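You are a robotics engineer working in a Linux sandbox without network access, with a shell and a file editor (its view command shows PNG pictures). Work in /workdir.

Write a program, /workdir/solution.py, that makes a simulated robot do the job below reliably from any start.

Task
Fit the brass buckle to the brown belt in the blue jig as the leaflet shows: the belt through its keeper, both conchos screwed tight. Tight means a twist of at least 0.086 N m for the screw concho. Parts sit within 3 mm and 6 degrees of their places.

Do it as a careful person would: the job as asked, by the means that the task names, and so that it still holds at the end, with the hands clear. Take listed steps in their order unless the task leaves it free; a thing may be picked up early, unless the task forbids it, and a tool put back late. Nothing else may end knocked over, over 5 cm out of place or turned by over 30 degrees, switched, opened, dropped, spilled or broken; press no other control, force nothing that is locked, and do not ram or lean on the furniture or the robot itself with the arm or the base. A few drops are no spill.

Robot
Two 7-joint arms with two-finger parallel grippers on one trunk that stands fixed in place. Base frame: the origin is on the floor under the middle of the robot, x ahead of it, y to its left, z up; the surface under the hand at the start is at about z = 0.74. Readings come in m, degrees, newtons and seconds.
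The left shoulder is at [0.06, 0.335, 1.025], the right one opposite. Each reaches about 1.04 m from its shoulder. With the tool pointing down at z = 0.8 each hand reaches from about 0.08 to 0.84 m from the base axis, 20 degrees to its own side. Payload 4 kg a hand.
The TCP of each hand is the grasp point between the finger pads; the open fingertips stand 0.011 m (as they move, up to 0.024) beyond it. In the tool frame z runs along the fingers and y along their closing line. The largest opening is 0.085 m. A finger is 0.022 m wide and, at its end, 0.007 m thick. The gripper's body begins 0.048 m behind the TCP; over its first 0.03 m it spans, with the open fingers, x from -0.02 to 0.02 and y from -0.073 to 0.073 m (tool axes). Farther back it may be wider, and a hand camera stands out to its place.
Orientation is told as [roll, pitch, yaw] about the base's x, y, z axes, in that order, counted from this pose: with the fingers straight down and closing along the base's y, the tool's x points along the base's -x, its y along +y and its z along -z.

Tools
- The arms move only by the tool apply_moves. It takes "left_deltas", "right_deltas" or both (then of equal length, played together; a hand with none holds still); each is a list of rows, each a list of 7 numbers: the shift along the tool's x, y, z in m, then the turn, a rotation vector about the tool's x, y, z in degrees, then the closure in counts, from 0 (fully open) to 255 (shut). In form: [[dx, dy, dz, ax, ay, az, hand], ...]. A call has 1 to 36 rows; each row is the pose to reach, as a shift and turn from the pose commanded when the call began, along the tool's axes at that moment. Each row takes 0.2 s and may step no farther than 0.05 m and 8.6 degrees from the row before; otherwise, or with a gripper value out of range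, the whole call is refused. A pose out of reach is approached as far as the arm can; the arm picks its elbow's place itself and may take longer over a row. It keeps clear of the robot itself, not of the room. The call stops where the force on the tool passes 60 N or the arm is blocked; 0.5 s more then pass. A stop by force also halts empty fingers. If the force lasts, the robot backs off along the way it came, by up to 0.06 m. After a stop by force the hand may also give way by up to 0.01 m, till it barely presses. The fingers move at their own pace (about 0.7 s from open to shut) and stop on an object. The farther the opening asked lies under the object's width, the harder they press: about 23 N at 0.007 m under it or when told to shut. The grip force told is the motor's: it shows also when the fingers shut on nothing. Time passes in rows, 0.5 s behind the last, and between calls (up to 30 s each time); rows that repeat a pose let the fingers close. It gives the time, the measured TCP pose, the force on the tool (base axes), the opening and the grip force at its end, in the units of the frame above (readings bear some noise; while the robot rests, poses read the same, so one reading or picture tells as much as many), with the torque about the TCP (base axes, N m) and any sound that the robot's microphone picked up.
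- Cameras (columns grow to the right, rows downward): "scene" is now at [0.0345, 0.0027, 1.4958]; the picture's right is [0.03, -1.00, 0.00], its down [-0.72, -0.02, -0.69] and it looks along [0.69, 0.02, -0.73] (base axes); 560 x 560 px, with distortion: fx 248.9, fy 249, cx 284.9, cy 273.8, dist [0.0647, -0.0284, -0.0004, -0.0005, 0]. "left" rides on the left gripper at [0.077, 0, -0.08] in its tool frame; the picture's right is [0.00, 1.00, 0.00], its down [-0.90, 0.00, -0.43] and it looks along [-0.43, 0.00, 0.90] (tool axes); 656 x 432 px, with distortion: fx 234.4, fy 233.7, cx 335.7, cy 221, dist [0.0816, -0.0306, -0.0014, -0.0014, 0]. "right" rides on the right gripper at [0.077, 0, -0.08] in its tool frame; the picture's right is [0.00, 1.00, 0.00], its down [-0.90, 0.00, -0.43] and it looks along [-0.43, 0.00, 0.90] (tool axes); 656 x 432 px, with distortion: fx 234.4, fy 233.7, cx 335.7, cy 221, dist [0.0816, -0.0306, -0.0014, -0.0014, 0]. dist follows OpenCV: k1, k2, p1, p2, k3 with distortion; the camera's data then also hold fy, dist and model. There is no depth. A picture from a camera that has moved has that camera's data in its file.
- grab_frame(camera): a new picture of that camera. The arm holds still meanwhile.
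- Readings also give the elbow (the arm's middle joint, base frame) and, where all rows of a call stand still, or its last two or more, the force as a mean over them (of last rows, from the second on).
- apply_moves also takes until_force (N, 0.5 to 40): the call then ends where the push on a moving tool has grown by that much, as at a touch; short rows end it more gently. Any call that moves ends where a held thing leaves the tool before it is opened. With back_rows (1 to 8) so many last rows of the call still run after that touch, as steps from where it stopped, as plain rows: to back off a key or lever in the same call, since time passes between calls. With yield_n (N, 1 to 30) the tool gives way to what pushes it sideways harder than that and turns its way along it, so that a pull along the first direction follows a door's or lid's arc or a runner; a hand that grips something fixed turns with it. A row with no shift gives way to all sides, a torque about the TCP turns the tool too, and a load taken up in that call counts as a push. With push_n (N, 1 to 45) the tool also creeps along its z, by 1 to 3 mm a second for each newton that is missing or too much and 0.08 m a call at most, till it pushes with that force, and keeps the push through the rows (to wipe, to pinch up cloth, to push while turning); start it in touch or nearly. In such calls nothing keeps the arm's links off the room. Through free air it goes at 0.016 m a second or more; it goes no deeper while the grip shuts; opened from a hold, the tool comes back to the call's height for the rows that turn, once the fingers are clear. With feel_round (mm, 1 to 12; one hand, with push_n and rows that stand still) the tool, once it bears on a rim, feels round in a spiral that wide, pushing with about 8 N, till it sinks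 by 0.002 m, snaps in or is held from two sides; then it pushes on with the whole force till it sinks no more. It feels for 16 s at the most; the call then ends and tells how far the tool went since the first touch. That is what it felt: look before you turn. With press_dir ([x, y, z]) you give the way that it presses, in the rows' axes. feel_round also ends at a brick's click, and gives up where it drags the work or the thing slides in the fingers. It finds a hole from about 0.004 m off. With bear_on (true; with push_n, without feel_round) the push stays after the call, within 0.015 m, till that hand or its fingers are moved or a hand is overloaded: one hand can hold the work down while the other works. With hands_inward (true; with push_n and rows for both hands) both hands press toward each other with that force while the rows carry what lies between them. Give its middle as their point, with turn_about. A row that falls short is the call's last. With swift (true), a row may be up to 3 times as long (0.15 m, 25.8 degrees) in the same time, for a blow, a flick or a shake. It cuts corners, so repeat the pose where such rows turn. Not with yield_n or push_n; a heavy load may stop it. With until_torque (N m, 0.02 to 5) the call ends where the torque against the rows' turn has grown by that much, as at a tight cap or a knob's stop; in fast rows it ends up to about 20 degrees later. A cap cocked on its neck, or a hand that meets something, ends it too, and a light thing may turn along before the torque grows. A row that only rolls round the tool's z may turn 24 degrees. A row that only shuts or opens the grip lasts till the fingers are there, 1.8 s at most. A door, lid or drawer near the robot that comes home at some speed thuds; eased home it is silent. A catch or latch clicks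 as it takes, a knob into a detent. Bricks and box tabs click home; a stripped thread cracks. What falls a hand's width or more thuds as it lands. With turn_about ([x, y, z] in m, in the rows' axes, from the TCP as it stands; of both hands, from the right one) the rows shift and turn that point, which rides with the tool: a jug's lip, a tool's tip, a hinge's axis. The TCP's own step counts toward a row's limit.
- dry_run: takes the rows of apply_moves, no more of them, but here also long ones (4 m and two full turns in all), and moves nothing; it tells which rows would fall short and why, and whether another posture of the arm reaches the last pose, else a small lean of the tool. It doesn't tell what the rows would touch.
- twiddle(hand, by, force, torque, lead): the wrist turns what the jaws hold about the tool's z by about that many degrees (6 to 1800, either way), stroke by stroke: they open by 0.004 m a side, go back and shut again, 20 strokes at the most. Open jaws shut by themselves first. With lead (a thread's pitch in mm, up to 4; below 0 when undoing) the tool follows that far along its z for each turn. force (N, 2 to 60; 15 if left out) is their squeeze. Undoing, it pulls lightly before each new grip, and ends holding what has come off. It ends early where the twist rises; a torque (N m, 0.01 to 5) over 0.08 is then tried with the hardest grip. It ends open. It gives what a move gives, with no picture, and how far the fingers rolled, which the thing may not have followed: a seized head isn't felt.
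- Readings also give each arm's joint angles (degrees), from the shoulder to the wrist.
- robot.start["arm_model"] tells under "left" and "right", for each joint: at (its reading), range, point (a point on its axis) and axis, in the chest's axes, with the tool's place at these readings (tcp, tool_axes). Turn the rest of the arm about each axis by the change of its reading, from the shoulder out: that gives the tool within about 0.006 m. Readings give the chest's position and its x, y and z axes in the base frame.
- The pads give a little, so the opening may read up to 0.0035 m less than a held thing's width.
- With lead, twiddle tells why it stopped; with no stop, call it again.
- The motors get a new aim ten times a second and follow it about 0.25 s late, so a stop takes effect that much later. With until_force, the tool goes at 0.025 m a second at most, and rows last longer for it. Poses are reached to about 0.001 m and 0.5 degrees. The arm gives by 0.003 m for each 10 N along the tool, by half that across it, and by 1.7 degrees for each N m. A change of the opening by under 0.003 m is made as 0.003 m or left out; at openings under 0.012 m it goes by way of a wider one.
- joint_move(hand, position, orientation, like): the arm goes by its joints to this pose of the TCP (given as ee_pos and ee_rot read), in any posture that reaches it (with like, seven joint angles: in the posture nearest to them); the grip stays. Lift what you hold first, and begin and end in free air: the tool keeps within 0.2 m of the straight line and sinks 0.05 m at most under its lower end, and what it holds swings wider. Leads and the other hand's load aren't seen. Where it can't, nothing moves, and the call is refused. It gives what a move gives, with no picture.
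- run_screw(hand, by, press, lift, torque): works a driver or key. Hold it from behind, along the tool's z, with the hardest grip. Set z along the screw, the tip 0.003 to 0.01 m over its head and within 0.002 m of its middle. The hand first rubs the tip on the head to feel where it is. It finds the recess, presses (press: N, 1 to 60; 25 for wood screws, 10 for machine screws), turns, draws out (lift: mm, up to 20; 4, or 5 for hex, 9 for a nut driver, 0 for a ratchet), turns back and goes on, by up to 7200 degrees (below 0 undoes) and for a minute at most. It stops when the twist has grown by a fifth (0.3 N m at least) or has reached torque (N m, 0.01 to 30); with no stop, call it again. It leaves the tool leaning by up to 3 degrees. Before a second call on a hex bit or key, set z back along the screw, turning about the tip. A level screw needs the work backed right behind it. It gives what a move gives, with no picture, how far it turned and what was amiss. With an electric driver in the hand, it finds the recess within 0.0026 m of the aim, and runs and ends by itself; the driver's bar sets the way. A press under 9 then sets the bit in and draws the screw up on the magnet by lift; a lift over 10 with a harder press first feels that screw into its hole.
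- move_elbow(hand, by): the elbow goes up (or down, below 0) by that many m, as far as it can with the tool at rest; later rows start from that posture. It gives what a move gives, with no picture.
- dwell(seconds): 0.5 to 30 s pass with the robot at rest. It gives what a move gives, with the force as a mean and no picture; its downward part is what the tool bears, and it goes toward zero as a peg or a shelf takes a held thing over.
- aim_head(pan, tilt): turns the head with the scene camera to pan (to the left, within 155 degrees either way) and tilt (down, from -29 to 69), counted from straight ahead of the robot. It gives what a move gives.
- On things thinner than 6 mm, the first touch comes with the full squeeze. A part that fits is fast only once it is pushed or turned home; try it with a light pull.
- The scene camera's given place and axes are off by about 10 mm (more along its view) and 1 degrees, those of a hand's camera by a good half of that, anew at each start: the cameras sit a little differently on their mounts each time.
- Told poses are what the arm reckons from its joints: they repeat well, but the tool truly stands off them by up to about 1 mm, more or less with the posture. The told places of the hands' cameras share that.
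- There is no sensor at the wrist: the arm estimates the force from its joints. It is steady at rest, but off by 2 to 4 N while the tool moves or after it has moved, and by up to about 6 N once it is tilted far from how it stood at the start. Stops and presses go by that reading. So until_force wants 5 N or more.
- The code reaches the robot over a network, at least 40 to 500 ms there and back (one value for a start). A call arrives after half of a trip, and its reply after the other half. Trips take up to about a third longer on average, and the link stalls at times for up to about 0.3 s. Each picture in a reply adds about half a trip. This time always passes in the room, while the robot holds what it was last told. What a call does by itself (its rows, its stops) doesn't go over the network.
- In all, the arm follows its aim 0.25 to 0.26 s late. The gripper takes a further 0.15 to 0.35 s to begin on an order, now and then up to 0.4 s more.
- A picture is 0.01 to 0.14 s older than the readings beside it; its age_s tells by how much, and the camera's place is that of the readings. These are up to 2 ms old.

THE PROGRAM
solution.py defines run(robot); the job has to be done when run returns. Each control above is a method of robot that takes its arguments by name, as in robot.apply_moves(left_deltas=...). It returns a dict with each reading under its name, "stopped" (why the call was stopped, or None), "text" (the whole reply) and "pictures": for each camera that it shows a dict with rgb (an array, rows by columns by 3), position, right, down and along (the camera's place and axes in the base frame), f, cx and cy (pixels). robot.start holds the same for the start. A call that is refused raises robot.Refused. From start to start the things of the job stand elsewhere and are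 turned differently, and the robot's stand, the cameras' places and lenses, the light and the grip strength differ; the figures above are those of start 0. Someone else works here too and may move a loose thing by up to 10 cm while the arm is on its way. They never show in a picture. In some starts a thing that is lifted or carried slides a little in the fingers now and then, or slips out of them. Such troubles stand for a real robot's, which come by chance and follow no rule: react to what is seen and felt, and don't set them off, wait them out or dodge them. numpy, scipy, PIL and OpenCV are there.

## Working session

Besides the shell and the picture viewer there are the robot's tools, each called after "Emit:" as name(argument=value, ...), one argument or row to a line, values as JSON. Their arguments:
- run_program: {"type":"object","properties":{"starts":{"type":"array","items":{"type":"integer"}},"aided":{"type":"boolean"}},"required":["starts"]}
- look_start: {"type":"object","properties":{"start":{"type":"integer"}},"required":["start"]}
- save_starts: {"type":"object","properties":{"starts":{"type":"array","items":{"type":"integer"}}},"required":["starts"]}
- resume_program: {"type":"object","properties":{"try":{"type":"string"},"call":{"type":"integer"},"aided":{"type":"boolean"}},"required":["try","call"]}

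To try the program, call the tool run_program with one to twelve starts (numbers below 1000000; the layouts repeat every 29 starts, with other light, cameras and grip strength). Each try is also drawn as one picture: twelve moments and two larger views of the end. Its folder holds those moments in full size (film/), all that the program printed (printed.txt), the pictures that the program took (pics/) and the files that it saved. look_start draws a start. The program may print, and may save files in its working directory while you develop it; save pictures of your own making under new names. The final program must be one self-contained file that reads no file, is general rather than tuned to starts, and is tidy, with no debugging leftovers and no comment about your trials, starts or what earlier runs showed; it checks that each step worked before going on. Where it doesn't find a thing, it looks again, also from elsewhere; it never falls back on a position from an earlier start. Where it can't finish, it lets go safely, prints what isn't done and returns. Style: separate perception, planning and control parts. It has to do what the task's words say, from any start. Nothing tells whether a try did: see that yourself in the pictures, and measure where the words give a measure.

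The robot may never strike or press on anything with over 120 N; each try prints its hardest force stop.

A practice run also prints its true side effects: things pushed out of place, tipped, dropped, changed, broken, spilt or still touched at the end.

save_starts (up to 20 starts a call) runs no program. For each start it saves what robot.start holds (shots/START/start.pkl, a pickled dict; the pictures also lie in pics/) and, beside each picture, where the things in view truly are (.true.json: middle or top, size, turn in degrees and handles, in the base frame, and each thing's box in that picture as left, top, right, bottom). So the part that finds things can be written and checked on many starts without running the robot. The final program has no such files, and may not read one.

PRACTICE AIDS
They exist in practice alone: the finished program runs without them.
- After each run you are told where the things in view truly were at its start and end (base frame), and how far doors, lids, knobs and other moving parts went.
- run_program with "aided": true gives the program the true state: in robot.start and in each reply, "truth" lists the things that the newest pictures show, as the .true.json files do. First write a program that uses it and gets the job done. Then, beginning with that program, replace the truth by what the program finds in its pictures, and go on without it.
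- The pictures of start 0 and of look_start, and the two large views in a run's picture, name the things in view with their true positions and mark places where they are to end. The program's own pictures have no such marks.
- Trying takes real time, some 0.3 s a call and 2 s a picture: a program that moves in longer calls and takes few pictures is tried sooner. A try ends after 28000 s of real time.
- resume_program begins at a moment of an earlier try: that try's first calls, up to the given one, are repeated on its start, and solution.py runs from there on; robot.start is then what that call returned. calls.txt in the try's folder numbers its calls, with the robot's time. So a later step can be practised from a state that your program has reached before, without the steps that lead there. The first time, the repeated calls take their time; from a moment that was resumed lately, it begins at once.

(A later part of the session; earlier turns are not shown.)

```bash
cd /workdir; ls; ls runs; wc -l src/*; cat src/a_geom.py src/b_models.py
```

```text
body.py
cal0.py
cam.py
fithold.py
fitjig.py
fitparts.py
jig.pkl
jig2.pkl
jig3.pkl
lay.py
lib0.py
lib1.py
m0.npy
mkx.sh
mont.py
off.py
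pics
runs
shots
solution.py
src
start0
t.py
up.py
v
002_start1
003_start0
004_start0
005_start1
006_start0
007_start0
008_start0
009_start0
010_start0
011_start0
012_start0
013_start0
014_start0
  168 src/a_geom.py
   90 src/b_models.py
  175 src/c_view.py
  144 src/d_find.py
   39 src/e_arm.py
  616 total
"""Fits the brass buckle to the brown belt in the blue jig.

The order is the leaflet's: buckle into the jig, keeper into its slot, belt
through the keeper, then both conchos.  Lengths are in m and angles in degrees
unless noted; a pose is a 4 x 4 matrix.
"""
from dataclasses import dataclass, field
from functools import cached_property, lru_cache
from itertools import product

import cv2
import numpy as np
from scipy import ndimage
from scipy.optimize import least_squares
from scipy.spatial.transform import Rotation

MM = 0.001


# ============================================================== geometry

def pose(position=(0, 0, 0), rotation=np.eye(3)):
    matrix = np.eye(4)
    matrix[:3, :3] = rotation
    matrix[:3, 3] = position
    return matrix


def shift(x=0.0, y=0.0, z=0.0):
    return pose((x, y, z))


def turn(axis, degrees):
    return pose(rotation=Rotation.from_euler(axis, degrees, degrees=True).as_matrix())


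def inverse(matrix):
    return pose(-matrix[:3, :3].T @ matrix[:3, 3], matrix[:3, :3].T)


def apply(matrix, points):
    return np.asarray(points, float) @ matrix[:3, :3].T + matrix[:3, 3]


def from_twist(twist):
    """The pose for a shift (m) followed by a rotation vector (rad)."""
    return pose(twist[:3], Rotation.from_rotvec(twist[3:]).as_matrix())


def to_twist(matrix):
    return np.r_[matrix[:3, 3], Rotation.from_matrix(matrix[:3, :3]).as_rotvec()]


def unit(vectors):
    return vectors / (np.linalg.norm(vectors, axis=-1, keepdims=True) + 1e-12)


def wrap(degrees):
    return (degrees + 180.0) % 360.0 - 180.0


def heading(matrix):
    """The direction of a pose's x axis, seen from above."""
    return np.degrees(np.arctan2(matrix[1, 0], matrix[0, 0]))


def tilt(matrix):
    return np.degrees(np.arccos(np.clip(matrix[2, 2], -1.0, 1.0)))


def grid(xs, ys):
    return np.stack(np.meshgrid(xs, ys), -1)


class Prism:
    """A convex outline drawn out along an axis; all given in mm."""

    def __init__(self, outline, low, high, axis="z", stuff=None):
        outline = np.asarray(outline, float)
        count = len(outline)
        order = {"x": [2, 0, 1], "y": [0, 2, 1], "z": [0, 1, 2]}[axis]
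        rings = [np.c_[outline, np.full(count, end)][:, order] for end in (low, high)]
        self.stuff = stuff
        self.corners = np.vstack(rings) * MM
        here, ahead = np.arange(count), (np.arange(count) + 1) % count
        along = np.array([0.0, 0.0, 1.0])[order]
        sides = np.cross(self.corners[ahead] - self.corners[here], along)
        normals = unit(np.vstack([sides, along, along]))
        anchors = self.corners[np.r_[here, 0, count]]
        inward = ((anchors - self.corners.mean(0)) * normals).sum(1) < 0
        normals[inward] *= -1
        self.normals, self.offsets = normals, (normals * anchors).sum(1)
        ends = np.full(count, count)
        # Each edge: its two corners, then its two faces.
        self.edges = np.vstack([np.c_[here, ahead, here, ends],
                                np.c_[here + count, ahead + count, here, ends + 1],
                                np.c_[ahead, ahead + count, here, ahead]])

    def cast(self, origin, rays):
        """Distance along each ray to the solid (inf for a miss) and the face that it meets."""
        slope = rays @ self.normals.T
        slope[np.abs(slope) < 1e-9] = 1e-9
        reach = (self.offsets - self.normals @ origin) / slope
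        entries = np.where(slope < 0, reach, -np.inf)
        near, far = entries.max(1), np.where(slope > 0, reach, np.inf).min(1)
        return np.where((near <= far) & (near > 0), near, np.inf), entries.argmax(1)


def box(xs, ys, zs, stuff=None):
    outline = [(xs[0], ys[0]), (xs[1], ys[0]), (xs[1], ys[1]), (xs[0], ys[1])]
    return Prism(outline, zs[0], zs[1], stuff=stuff)


def circle(radius, centre=(0, 0), sides=24):
    angles = np.arange(sides) * 2 * np.pi / sides
    return np.c_[np.cos(angles), np.sin(angles)] * radius + centre


class Shape:
    """A rigid thing made of prisms, with points along their edges."""

    def __init__(self, stuff, prisms, spacing=1.5 * MM):
        self.stuff, self.prisms = stuff, prisms
        for prism in prisms:
            prism.stuff = stuff if prism.stuff is None else prism.stuff
        self.corners = np.vstack([prism.corners for prism in prisms])
        self.middle = (self.corners.min(0) + self.corners.max(0)) / 2
        self.radius = np.linalg.norm(self.corners - self.middle, axis=1).max()
        points, tangents, faces, self.links = [], [], [], []
        base = 0
        for prism in prisms:
            for first, second, face_a, face_b in prism.edges:
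                start, span = prism.corners[first], prism.corners[second] - prism.corners[first]
                count = max(1, int(np.linalg.norm(span) / spacing))
                for share in (np.arange(count) + 0.5) / count:
                    points.append(start + share * span)
                    tangents.append(span)
                    faces.append(prism.normals[[face_a, face_b]])
                    self.links.append((base + first, base + second, share))
            base += len(prism.corners)
        self.points, self.tangents, self.faces = np.array(points), unit(np.array(tangents)), np.array(faces)


@dataclass
class Body:
    """A shape at a pose."""
    shape: Shape
    pose: np.ndarray


def cast(bodies, origin, rays):
    """For unit rays from one origin: the distance, normal, material and body of what they meet."""
    depth, normals = np.full(len(rays), np.inf), np.zeros((len(rays), 3))
    stuff, owner = np.full(len(rays), WOOD), np.full(len(rays), -1)
    for index, body in enumerate(bodies):
        start, local = apply(inverse(body.pose), origin), rays @ body.pose[:3, :3]
        towards = body.shape.middle - start
        near = np.flatnonzero(towards @ towards - (local @ towards) ** 2 < body.shape.radius ** 2)
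        for prism in body.shape.prisms if len(near) else ():
            distance, face = prism.cast(start, local[near])
            closer = distance < depth[near]
            hit = near[closer]
            depth[hit], stuff[hit], owner[hit] = distance[closer], prism.stuff, index
            normals[hit] = prism.normals[face[closer]] @ body.pose[:3, :3].T
    return depth, normals, stuff, owner


WOOD, BLUE, BRASS, LEATHER, STEEL, DARK, UNKNOWN = range(7)


# ============================================================== the things and their sizes

def jig_shape():
    """Origin on the table under the base's middle; x runs from the end stop towards the belt's coil."""
    prisms = [box((-135, 135), (-41.7, 41.7), (0, 13)),
              box((-131.3, 17.6), (-12.8, 12.8), (13, 19.6)),
              Prism([(-131.3, 19.6), (-120, 19.6), (-120, 23.4), (-122, 24.6), (-131.3, 24.6)], -12.8, 12.8, "y"),
              box((17.6, 31), (-11.6, 11.6), (13, 23.4)),
              box((31, 45.6), (-20.5, 20.5), (13, 19.6)),
              box((45.6, 130.2), (-23.8, 23.8), (13, 23.9))]
    for side in (1, -1):
        ledge = np.array([(10.7, 13), (27.8, 13), (27.8, 23.9), (11.6, 23.9), (10.7, 21.7)])
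        rail = np.array([(-67.3, 16.8), (-67.3, 27.8), (29.4, 27.8), (29.4, 20.2), (18.1, 16.8)])
        slot_end = np.array([(20.5, 13), (27.8, 13), (27.8, 25.9), (21.3, 25.9), (20.5, 24.5)])
        prisms += [Prism(ledge * (side, 1), -67.3, 31, "x"), Prism(rail * (1, side), 23.9, 26.6),
                   Prism(slot_end * (side, 1), 32, 45, "x")]
        prisms += [Prism(circle(4, (x, side * 33.1), 12), 13, 13.3, stuff=STEEL) for x in (-125, 123)]
    return Shape(BLUE, prisms, spacing=2 * MM)


def holder_shape():
    screws = [Prism(circle(4, (side * 45, -side * 11), 12), 15.6, 16, stuff=STEEL) for side in (1, -1)]
    return Shape(LEATHER, [box((-52, 52), (-19, 19), (0, 15.6)), *screws])


def buckle_shape():
    """Origin on the underside; x runs from the frame towards the tang's end."""
    prisms = [box((-18.7, 68), (-10, 10), (0, 4)), box((-24, -18.7), (-23, 23), (0, 9)),
              Prism([(-68, -18), (-68, 18), (-62.7, 23), (-62.7, -23)], 0, 9),
              box((-62.7, -24), (17.7, 23), (0, 9)), box((-62.7, -24), (-23, -17.7), (0, 9)),
              box((-67, -20), (-1.6, 1.6), (9, 12))]
    prisms += [Prism(circle(2.7, (x, 0), 10), -0.05, 4.05, stuff=DARK) for x in TANG_HOLES]
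    return Shape(BRASS, prisms, spacing=1 * MM)


def keeper_shape():
    """Origin on the underside; the belt goes through along x."""
    return Shape(BRASS, [box((-6, 6), (-19.3, 19.3), (0, 2)), box((-6, 6), (-19.3, 19.3), (12.5, 14.5)),
                         box((-6, 6), (17.2, 19.3), (2, 12.5)), box((-6, 6), (-19.3, -17.2), (2, 12.5))],
                 spacing=0.7 * MM)


def belt_shape():
    """Origin on the underside; x runs from the tip towards the coil."""
    strap = [(-99.5, -13), (-99.5, 13), (-96.5, 16), (67, 16), (67, -16), (-96.5, -16)]
    holes = [Prism(circle(3.5, (x, 0), 10), -0.05, 3.85, stuff=UNKNOWN) for x in BELT_HOLES]
    return Shape(LEATHER, [Prism(strap, 0, 3.8), Prism(circle(32, (67, 34), 36), -16, 16, "y"), *holes])


def concho_shape():
    """Origin under the head: a knurled rim that looks dark, a bright domed top and the shank."""
    return Shape(STEEL, [Prism(circle(10.5), 0, 7.3, stuff=DARK), Prism(circle(10.5), 7.3, 7.5),
                         Prism(circle(5.5, sides=12), 7.5, 10.2), Prism(circle(2.5, sides=8), -7, 0, stuff=DARK)],
                 spacing=1 * MM)


def tip_length(opening):
    """How far the fingertips stand beyond the TCP: they swing forward as they shut."""
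    return np.sqrt((57.1 * MM) ** 2 - (opening / 2 - 5.5 * MM) ** 2) - 32.5 * MM


@lru_cache(maxsize=None)
def hand_shape(opening_mm):
    """The gripper in the tool's frame: palm, wrist, camera, and each finger with its two links."""
    def link(start, end, half):
        span = unit(np.subtract(end, start)) * half
        across = span[::-1] * (1, -1)
        return np.array([start - span + across, start - span - across, end + span - across, end + span + across])

    face, tip = opening_mm / 2, tip_length(opening_mm * MM) / MM
    swing = np.radians(41.1) - np.arcsin((face - 4.9) / 57.1)
    knuckle = np.array([30.6 + 31.7 * np.cos(swing - 0.12), -83.5 + 31.7 * np.sin(swing - 0.12)])
    pieces = [(np.array([(face, tip), (face + 7.5, tip), (face + 7.5, tip - 38), (face, tip - 38)]), 11),
              (np.array([(face + 7, tip - 9), (face + 11, tip - 12), (face + 20, tip - 40), (face + 30, tip - 47),
                         (face + 28, tip - 57), (face + 2, tip - 48)]), 11),
              (link((12.7, -77), (face + 7.8, tip - 45), 6.5), 19.5),
              (link(knuckle, (face + 25.3, tip - 51), 7), 14)]
    prisms = [Prism(outline * (side, 1), -half, half, "x") for outline, half in pieces for side in (1, -1)]
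    prisms += [Prism([(-16, -66), (16, -66), (38, -90), (38, -140), (-38, -140), (-38, -90)], -42, 42, "y"),
               Prism(circle(55, sides=12), -300, -140)]
    return Shape(UNKNOWN, prisms, spacing=5 * MM)


TANG_HOLES = (10, 54)           # mm along the buckle
BELT_HOLES = (-71.8, -27.8)     # mm along the belt
JIG, HOLDER, CONCHO = jig_shape(), holder_shape(), concho_shape()
BUCKLE, KEEPER, BELT = buckle_shape(), keeper_shape(), belt_shape()
CAMERA = Shape(UNKNOWN, [box((40, 105), (-25, 25), (-115, -68))], spacing=8 * MM)
```

```bash
cd /workdir; cat src/c_view.py src/d_find.py src/e_arm.py
```

```text
# ============================================================== perception: pictures and edges

TABLE = 0.74
WOOD_TINT = np.array([0.08, 0.22, 5.05])


class View:
    """One picture, its lens, the camera's pose and the robot's own parts that stand in the way."""

    def __init__(self, picture):
        self.rgb = picture["rgb"].astype(np.float32)
        self.focal = np.array([picture["f"], picture.get("fy", picture["f"])])
        self.centre = np.array([picture["cx"], picture["cy"]])
        self.lens = np.array(picture.get("dist", np.zeros(5)), float)
        left, _, right = np.linalg.svd(np.c_[picture["right"], picture["down"], picture["along"]])
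        self.told = pose(picture["position"], left @ right)
        self.pose = self.told
        self.screens = []
        radii = np.linspace(0.0, 1.65, 166)
        growth = 1 + 3 * self.lens[0] * radii ** 2 + 5 * self.lens[1] * radii ** 4 + 7 * self.lens[4] * radii ** 6
        self.widest = radii[np.cumprod(growth > 0.55) > 0].max()

    def _bend(self, flat):
        k1, k2, p1, p2, k3 = self.lens
        x, y = flat[..., 0], flat[..., 1]
        square = x * x + y * y
        gain = 1 + square * (k1 + square * (k2 + square * k3))
        return np.stack([x * gain + 2 * p1 * x * y + p2 * (square + 2 * x * x),
                         y * gain + p1 * (square + 2 * y * y) + 2 * p2 * x * y], -1)

    def project(self, points, margin=2):
        """Pixels of points in the base frame, and which of them lie in the picture."""
        local = apply(inverse(self.pose), points)
        flat = local[..., :2] / np.maximum(local[..., 2:], 1e-3)
        inside = np.linalg.norm(flat, axis=-1) < self.widest
        pixels = self._bend(np.where(inside[..., None], flat, 0.0)) * self.focal + self.centre
        size = np.array(self.rgb.shape[1::-1]) - 1
        return pixels, inside & (pixels >= margin).all(-1) & (pixels <= size - margin).all(-1)

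    def local_rays(self, pixels):
        bent = (np.asarray(pixels, float) - self.centre) / self.focal
        flat = bent.copy()
        for _ in range(10):
            flat = np.clip(flat + bent - self._bend(flat), -2.0, 2.0)
        return unit(np.concatenate([flat, np.ones_like(flat[..., :1])], -1))

    def rays(self, pixels):
        return self.local_rays(pixels) @ self.pose[:3, :3].T

    def cast(self, bodies, pixels):
        return cast(bodies, self.pose[:3, 3], self.rays(pixels))

    def at_height(self, pixels, height):
        rays, origin = self.rays(pixels), self.pose[:3, 3]
        return origin + rays * (height - origin[2]) / np.minimum(rays[..., 2:], -1e-3)

    def sample(self, pixels, image=None):
        """Values at a two-dimensional array of pixels."""
        pixels = pixels.astype(np.float32)
        return cv2.remap(self.rgb if image is None else image, pixels[..., 0], pixels[..., 1],
                         cv2.INTER_LINEAR, borderMode=cv2.BORDER_REPLICATE)

    def covered(self, bodies):
        """The pixels that these bodies take up, with a little to spare."""
        rows, columns = self.rgb.shape[:2]
        pixels = grid(np.arange(1, columns, 3), np.arange(1, rows, 3))
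        hit = (self.cast(bodies, pixels.reshape(-1, 2))[3] >= 0).reshape(pixels.shape[:2])
        mask = cv2.resize(hit.astype(np.uint8), (columns, rows), interpolation=cv2.INTER_NEAREST)
        return cv2.dilate(mask, np.ones((5, 5), np.uint8)) > 0

    @cached_property
    def tints(self):
        """How much redder, yellower and brighter each pixel is than the table's wood (as logarithms)."""
        logs = np.log(cv2.GaussianBlur(self.rgb, (0, 0), 0.7) + 8)
        tints = np.dstack([logs[..., 0] - logs[..., 1], logs[..., 1] - logs[..., 2], logs[..., 1]])
        spots = grid(np.arange(0.42, 0.85, 0.008), np.arange(-0.45, 0.55, 0.008)).reshape(-1, 2)
        pixels, inside = self.project(np.c_[spots, np.full(len(spots), TABLE)])
        seen = tints[tuple(pixels[inside].astype(int).T[::-1])]
        woody = seen[(np.abs(seen - WOOD_TINT) < (0.13, 0.16, 0.6)).all(1)]
        return (tints - (np.median(woody, axis=0) if len(woody) > 50 else WOOD_TINT)).astype(np.float32)

    def share(self, stuff):
        """How much each pixel looks like a material, from 0 to 1."""
        red, yellow, bright = np.moveaxis(self.tints, 2, 0)
        tests = {BRASS: lambda: [(yellow - 1.2 * red, 0.08, 0.24), (yellow, -0.04, 0.08)],
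                 LEATHER: lambda: [(red - 0.6 * yellow, 0.06, 0.15), (red, 0.0, 0.07)],
                 BLUE: lambda: [(-yellow, 0.25, 0.35), (-red, 0.08, 0.17)],
                 STEEL: lambda: [(-yellow, 0.04, 0.12), (bright, -0.6, -0.35), (-np.abs(red + 0.06), -0.14, -0.08)],
                 WOOD: lambda: [(-np.abs(yellow), -0.17, -0.1), (-np.abs(red), -0.11, -0.06)]}[stuff]()
        return np.min([np.clip((value - low) / (high - low), 0, 1) for value, low, high in tests], axis=0)


@dataclass
class Edges:
    """Edge points of a shape, each with the plane through the camera in which it was seen."""
    index: np.ndarray
    planes: np.ndarray
    weights: np.ndarray
    expected: int

    def errors(self, local_points):
        """How far, in pixels, these points in the camera's frame lie off their planes."""
        return (self.planes * unit(local_points)).sum(1)


COLOURS = np.array([(150, 138, 105), (45, 66, 100), (140, 108, 36), (80, 50, 42),
                    (170, 172, 175), (32, 33, 34), (128, 128, 128)], float)


def clear_edges(view, body, others, margin=2.2):
    """The edge points of a body that are in plain sight and have no second edge within a margin of pixels.

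    Gives their indices, pixels, directions across the edge and the materials on both sides."""
    shape, origin = body.shape, view.pose[:3, 3]
    points = apply(body.pose, shape.points)
    facing = np.einsum("nfk,nk->nf", shape.faces, (origin - points) @ body.pose[:3, :3]) > 0
    sharp = (shape.faces[:, 0] * shape.faces[:, 1]).sum(1) < 0.8
    pixels, inside = view.project(points, margin=6)
    index = np.flatnonzero(inside & facing.any(1) & (sharp | ~facing.all(1)))
    bodies = [body, *others]
    distance = np.linalg.norm(points[index] - origin, axis=1)
    index = index[cast(bodies, origin, unit(points[index] - origin))[0] > distance - 0.3 * MM]
    pixels = pixels[index]
    along = view.project(points[index] + 0.1 * MM * shape.tangents[index] @ body.pose[:3, :3].T)[0] - pixels
    across = unit(along)[:, ::-1] * (1, -1)
    probes = pixels + np.array([-margin, -0.3, 0.3, margin])[:, None, None] * across
    depth, normals, stuff, _ = view.cast(bodies, probes.reshape(-1, 2))
    depth, normals, stuff = np.minimum(depth, 9).reshape(4, -1), normals.reshape(4, -1, 3), stuff.reshape(4, -1)

    def alike(a, b, step):
        return ((stuff[a] == stuff[b]) & (np.linalg.norm(normals[a] - normals[b], axis=1) < 0.55)
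                & (np.abs(depth[a] - depth[b]) < step))

    good = alike(0, 1, 5 * MM) & alike(2, 3, 5 * MM) & ~alike(1, 2, 2.5 * MM) & (stuff != UNKNOWN).all(0)
    return index[good], pixels[good], across[good], stuff[1:3, good].T


def find_edges(view, body, others, reach, creases=True, margin=2.2):
    """Looks for each of a body's edge points within a reach of pixels."""
    index, pixels, across, stuff = clear_edges(view, body, others, margin)
    mixed = stuff[:, 0] != stuff[:, 1]
    if not creases:
        index, pixels, across, stuff, mixed = (a[mixed] for a in (index, pixels, across, stuff, mixed))
    if not len(index):
        return Edges(index, np.zeros((0, 3)), np.zeros(0), 0)
    step = 0.25
    offsets = np.arange(-reach - 3, reach + 3 + step, step)
    along = across[:, ::-1] * (1, -1)
    line = pixels[:, None] + offsets[None, :, None] * across[:, None]
    profile = np.mean([view.sample(line + side * along[:, None]) for side in (-1, 0, 1)], axis=0)
    slope = ndimage.gaussian_filter1d(profile, 0.6 / step, axis=1, order=1, mode="nearest") / step
    size = np.linalg.norm(slope, axis=2)

    # Between two materials the change of colour has to go the expected way.
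    logs = np.log(profile + 12)
    change = ndimage.gaussian_filter1d(logs, 1.0 / step, axis=1, order=1, mode="nearest") / step
    wanted = np.log(COLOURS[stuff[:, 1]] + 12) - np.log(COLOURS[stuff[:, 0]] + 12)
    shade = np.where(np.isin(stuff, (DARK, STEEL)).any(1), 0.0, 0.85)[:, None]
    wanted = unit(wanted - shade * wanted.mean(1, keepdims=True))
    change = change - shade[:, None] * change.mean(2, keepdims=True)
    score = np.where(mixed[:, None], np.einsum("nsk,nk->ns", change, wanted) / 0.02, size / 3.0)

    peak = (size[:, 1:-1] >= size[:, :-2]) & (size[:, 1:-1] > size[:, 2:]) & (np.abs(offsets[1:-1]) <= reach)
    ranking = np.where(peak, score[:, 1:-1] * np.exp(-0.5 * (offsets[1:-1] / reach) ** 2), 0.0)
    best, rows = ranking.argmax(1) + 1, np.arange(len(index))
    before, top, after = (size[rows, best + side] for side in (-1, 0, 1))
    offset = offsets[best] + step * 0.5 * (before - after) / np.minimum(before - 2 * top + after, -1e-6)
    found = (ranking.max(1) > 0) & (score[rows, best] > 1.0)
    spot = pixels + np.where(found, offset, 0.0)[:, None] * across
    planes = unit(np.cross(view.local_rays(spot - 0.5 * along), view.local_rays(spot + 0.5 * along)))
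    planes /= (planes * view.local_rays(spot + across)).sum(1, keepdims=True)
    weights = np.clip(top / 12.0, 0.2, 1.0) * np.where(mixed, 1.0, 0.6)
    return Edges(index[found], planes[found], weights[found], len(index))


# ============================================================== perception: finding things

def stencil(view, body, zoom):
    """A body's outline as a kernel that scores 1 where just that outline is filled, and its corner's pixel."""
    points = apply(body.pose, body.shape.corners)
    pixels, inside = view.project(points, margin=-150)
    if not inside.all():
        return None, None
    distance = np.linalg.norm(points[0] - view.pose[:3, 3])
    rim = int(np.ceil(zoom * max(2.5, 4 * MM * view.focal[0] / distance)))
    corner = pixels.min(0) - (rim + 1) / zoom
    pixels = (pixels - corner) * zoom
    mask = np.zeros(np.ceil(pixels.max(0)).astype(int)[::-1] + rim + 2, np.uint8)
    ends = np.cumsum([len(prism.corners) for prism in body.shape.prisms])
    for outline in np.split(np.round(pixels * 16).astype(np.int32), ends[:-1]):
        cv2.fillConvexPoly(mask, cv2.convexHull(outline), 1, shift=4)
    ring = (cv2.distanceTransform(1 - mask, cv2.DIST_L2, 3) <= rim) & (mask == 0)
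    return (mask / mask.sum() - ring / ring.sum()).astype(np.float32), corner


def slide(view, evidence, body, leeway):
    """Moves a body level, by up to a leeway, to where its outline covers the evidence best: score and pose."""
    middle = apply(body.pose, body.shape.middle)
    scale = view.focal[0] / np.linalg.norm(middle - view.pose[:3, 3])
    zoom = 55 / (body.shape.radius * scale)
    kernel, corner = stencil(view, body, zoom)
    if kernel is None:
        return -1.0, body.pose
    spare = int(np.ceil(leeway * scale * zoom))
    window = np.c_[np.eye(2) / zoom, corner - spare / zoom]
    patch = cv2.warpAffine(evidence, window, tuple(np.add(kernel.shape[::-1], 2 * spare).tolist()),
                           flags=cv2.INTER_LINEAR | cv2.WARP_INVERSE_MAP, borderValue=0.5)
    _, score, _, spot = cv2.minMaxLoc(cv2.matchTemplate(patch, kernel, cv2.TM_CCORR))
    pixel = view.project(middle, margin=-150)[0] + (np.array(spot) - spare) / zoom
    return score, pose(view.at_height(pixel, middle[2]) - middle) @ body.pose


def search(view, shape, rests, period, area, known=()):
    """Where a shape may lie, best first, as (score, pose).

    rests are its possible poses on the z axis, period is the turn after which it looks the same, area is a
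    test on places, and the known bodies are not taken for it."""
    hidden = view.covered([*view.screens, *known])
    evidence = np.where(hidden, 0.5, view.share(shape.stuff)).astype(np.float32)
    count, _, stats, centres = cv2.connectedComponentsWithStats((evidence > 0.6).astype(np.uint8))
    found = []
    for index, rest in product(range(1, count), rests):
        middle = apply(rest, shape.middle)
        spot = view.at_height(centres[index], middle[2])
        pixel = np.linalg.norm(spot - view.pose[:3, 3]) / view.focal[0]
        extent = stats[index, 2:4].max() * pixel
        if not (area(spot) and 0.45 * shape.radius < extent < 0.6 and stats[index, 4] >= 5):
            continue

        def turned(about, angle, start):
            return Body(shape, pose(about) @ turn("z", angle) @ pose(-about) @ start)

        start = pose(spot - middle) @ rest
        leeway = min(max(0.5 * shape.radius, 0.5 * extent), 0.1)
        trials = [slide(view, evidence, turned(spot, angle, start), leeway) for angle in range(0, period, 12)]
        best = max(trials, key=lambda trial: trial[0])
        for step in (4.0, 1.3) if best[0] > 0.25 else ():
            about = apply(best[1], shape.middle)
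            best = max((slide(view, evidence, turned(about, side * step, best[1]), 0.15 * shape.radius)
                        for side in range(-2, 3)), key=lambda trial: trial[0])
        found.append(best)
    return sorted(found, key=lambda trial: -trial[0])


@dataclass
class Fit:
    """A pose drawn onto a picture's edges; match is the share of the expected edges that were found on it."""
    pose: np.ndarray
    covariance: np.ndarray
    match: float


def fit(views, body, others, spread, frame=None, slack=4 * MM):
    """Draws a body onto its edges in some pictures.

    spread tells how far it may be off, as shifts (mm) and turns (degrees) in a frame, by default the base's
    axes at the body's middle; slack is how far from the outline the edges are first looked for."""
    middle = apply(body.pose, body.shape.middle)
    frame = pose(middle) if frame is None else frame
    prior = np.r_[np.array(spread[:3]) * MM, np.radians(spread[3:])] ** -2.0
    scales = [view.focal[0] / np.linalg.norm(middle - view.pose[:3, 3]) for view in views]
    widest = max(slack * max(scales), 2.0)
    reaches = np.r_[widest, np.geomspace(widest, 1.5, 3 + int(widest / 2.5)), 1.5]
    twist, local = np.zeros(6), inverse(frame) @ body.pose
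    for reach in reaches:
        moved = frame @ from_twist(twist)
        weight, pull, matched, expected = np.diag(prior), prior * twist, 0, 0
        for view in views:
            edges = find_edges(view, Body(body.shape, moved @ local), [*view.screens, *others], reach, reach <= 3)
            to_camera = inverse(view.pose) @ moved
            points = apply(local, body.shape.points[edges.index])
            seen = apply(to_camera, points)
            errors = edges.errors(seen)
            slopes = edges.planes / np.linalg.norm(seen, axis=1, keepdims=True) @ to_camera[:3, :3]
            slopes = np.c_[slopes, np.cross(points, slopes)]
            # Neighbouring edge points err alike, so a picture counts as a few dozen readings at most.
            trust = edges.weights / (1 + (errors / (0.3 * reach)) ** 2) / 0.3 ** 2 / max(1.0, len(errors) / 40)
            weight, pull = weight + slopes.T @ (slopes * trust[:, None]), pull + slopes.T @ (trust * errors)
            matched, expected = matched + (np.abs(errors) < 0.9).sum(), expected + edges.expected
        twist = twist - np.linalg.solve(weight, pull)
    return Fit(frame @ from_twist(twist) @ local, np.linalg.inv(weight), matched / max(expected, 15))


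def filling(view, body, others):
    """The share of a body's visible outline that has its material's colour; 0 if hardly any is in sight."""
    pixels, inside = view.project(apply(body.pose, body.shape.points))
    if inside.sum() < 10:
        return 0.0
    low, high = pixels[inside].min(0), pixels[inside].max(0)
    pixels = grid(*np.linspace(low, high, 70).T).reshape(-1, 2)
    _, _, stuff, owner = view.cast([body, *view.screens, *others], pixels)
    own = pixels[(owner == 0) & (stuff == body.shape.stuff)]
    return float(view.sample(own[None], view.share(body.shape.stuff)).mean()) if len(own) > 30 else 0.0


def solve_mount(sightings, jig, doubt):
    """How a camera really sits on its mount and where the jig stands, from the jig as seen in several views.

    sightings are (view, fit in the jig's frame); doubt is how far the given jig may be off sideways.
    Also gives the middling error of the sightings, in their own standard deviations."""
    wobble = np.diag(np.r_[[0.45 * MM] * 3, np.radians([0.1] * 3)] ** 2)
    items = [(view.told, inverse(view.pose) @ seen.pose,
              np.linalg.inv(np.linalg.cholesky(seen.covariance + wobble))) for view, seen in sightings]
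    spread = np.r_[[8 * MM] * 3, np.radians([1.0] * 3), doubt, doubt, 0.7 * MM, doubt / 0.2]
    level = shift(*jig[:2, 3], TABLE) @ turn("z", heading(jig))

    def poses(values):
        values = values * spread
        return from_twist(values[:6]), level @ from_twist(np.r_[values[6:9], 0, 0, values[9]])

    def errors(values):
        mount, place = poses(values)
        return np.concatenate([values] + [whiten @ to_twist(inverse(place) @ told @ mount @ seen)
                                          for told, seen, whiten in items])

    result = least_squares(errors, np.zeros(10), loss="soft_l1", f_scale=1.5)
    return (*poses(result.x), np.median(np.abs(result.fun[10:])))


# ============================================================== control: one arm

DOWN = np.diag([-1.0, 1.0, -1.0])
FULL_OPENING = 85 * MM


class Trouble(Exception):
    """A step did not work."""


def tip_length(opening):
    """How far the fingertips stand beyond the TCP: they swing forward as they shut."""
    return np.sqrt((57.1 * MM) ** 2 - (opening / 2 - 5.5 * MM) ** 2) - 32.5 * MM


def split_rotation(rotation):
    """A tool's rotation as a lean (a level rotation vector) after a yaw."""
    axis = np.cross([0.0, 0.0, -1.0], rotation[:, 2])
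    lean = unit(axis) * np.arctan2(np.linalg.norm(axis), -rotation[2, 2])
    return lean, heading(Rotation.from_rotvec(-lean).as_matrix() @ rotation @ DOWN)


def join_rotation(lean, yaw):
    return Rotation.from_rotvec(lean).as_matrix() @ turn("z", yaw)[:3, :3] @ DOWN


def path(start, goal, stride, swing, long_way=False):
    """Poses along a straight line, at most a stride (m) and a swing (degrees) apart."""
    (lean_a, yaw_a), (lean_b, yaw_b) = split_rotation(start[:3, :3]), split_rotation(goal[:3, :3])
    spin = wrap(yaw_b - yaw_a)
    if long_way:
        spin -= np.copysign(360.0, spin)
    span = goal[:3, 3] - start[:3, 3]
    angle = abs(spin) + np.degrees(np.linalg.norm(lean_b - lean_a))
    count = max(1, int(np.ceil(max(np.linalg.norm(span) / stride, angle / swing))))
    return [pose(start[:3, 3] + share * span, join_rotation(lean_a + share * (lean_b - lean_a), yaw_a + share * spin))
            for share in np.arange(1, count + 1) / count]
```

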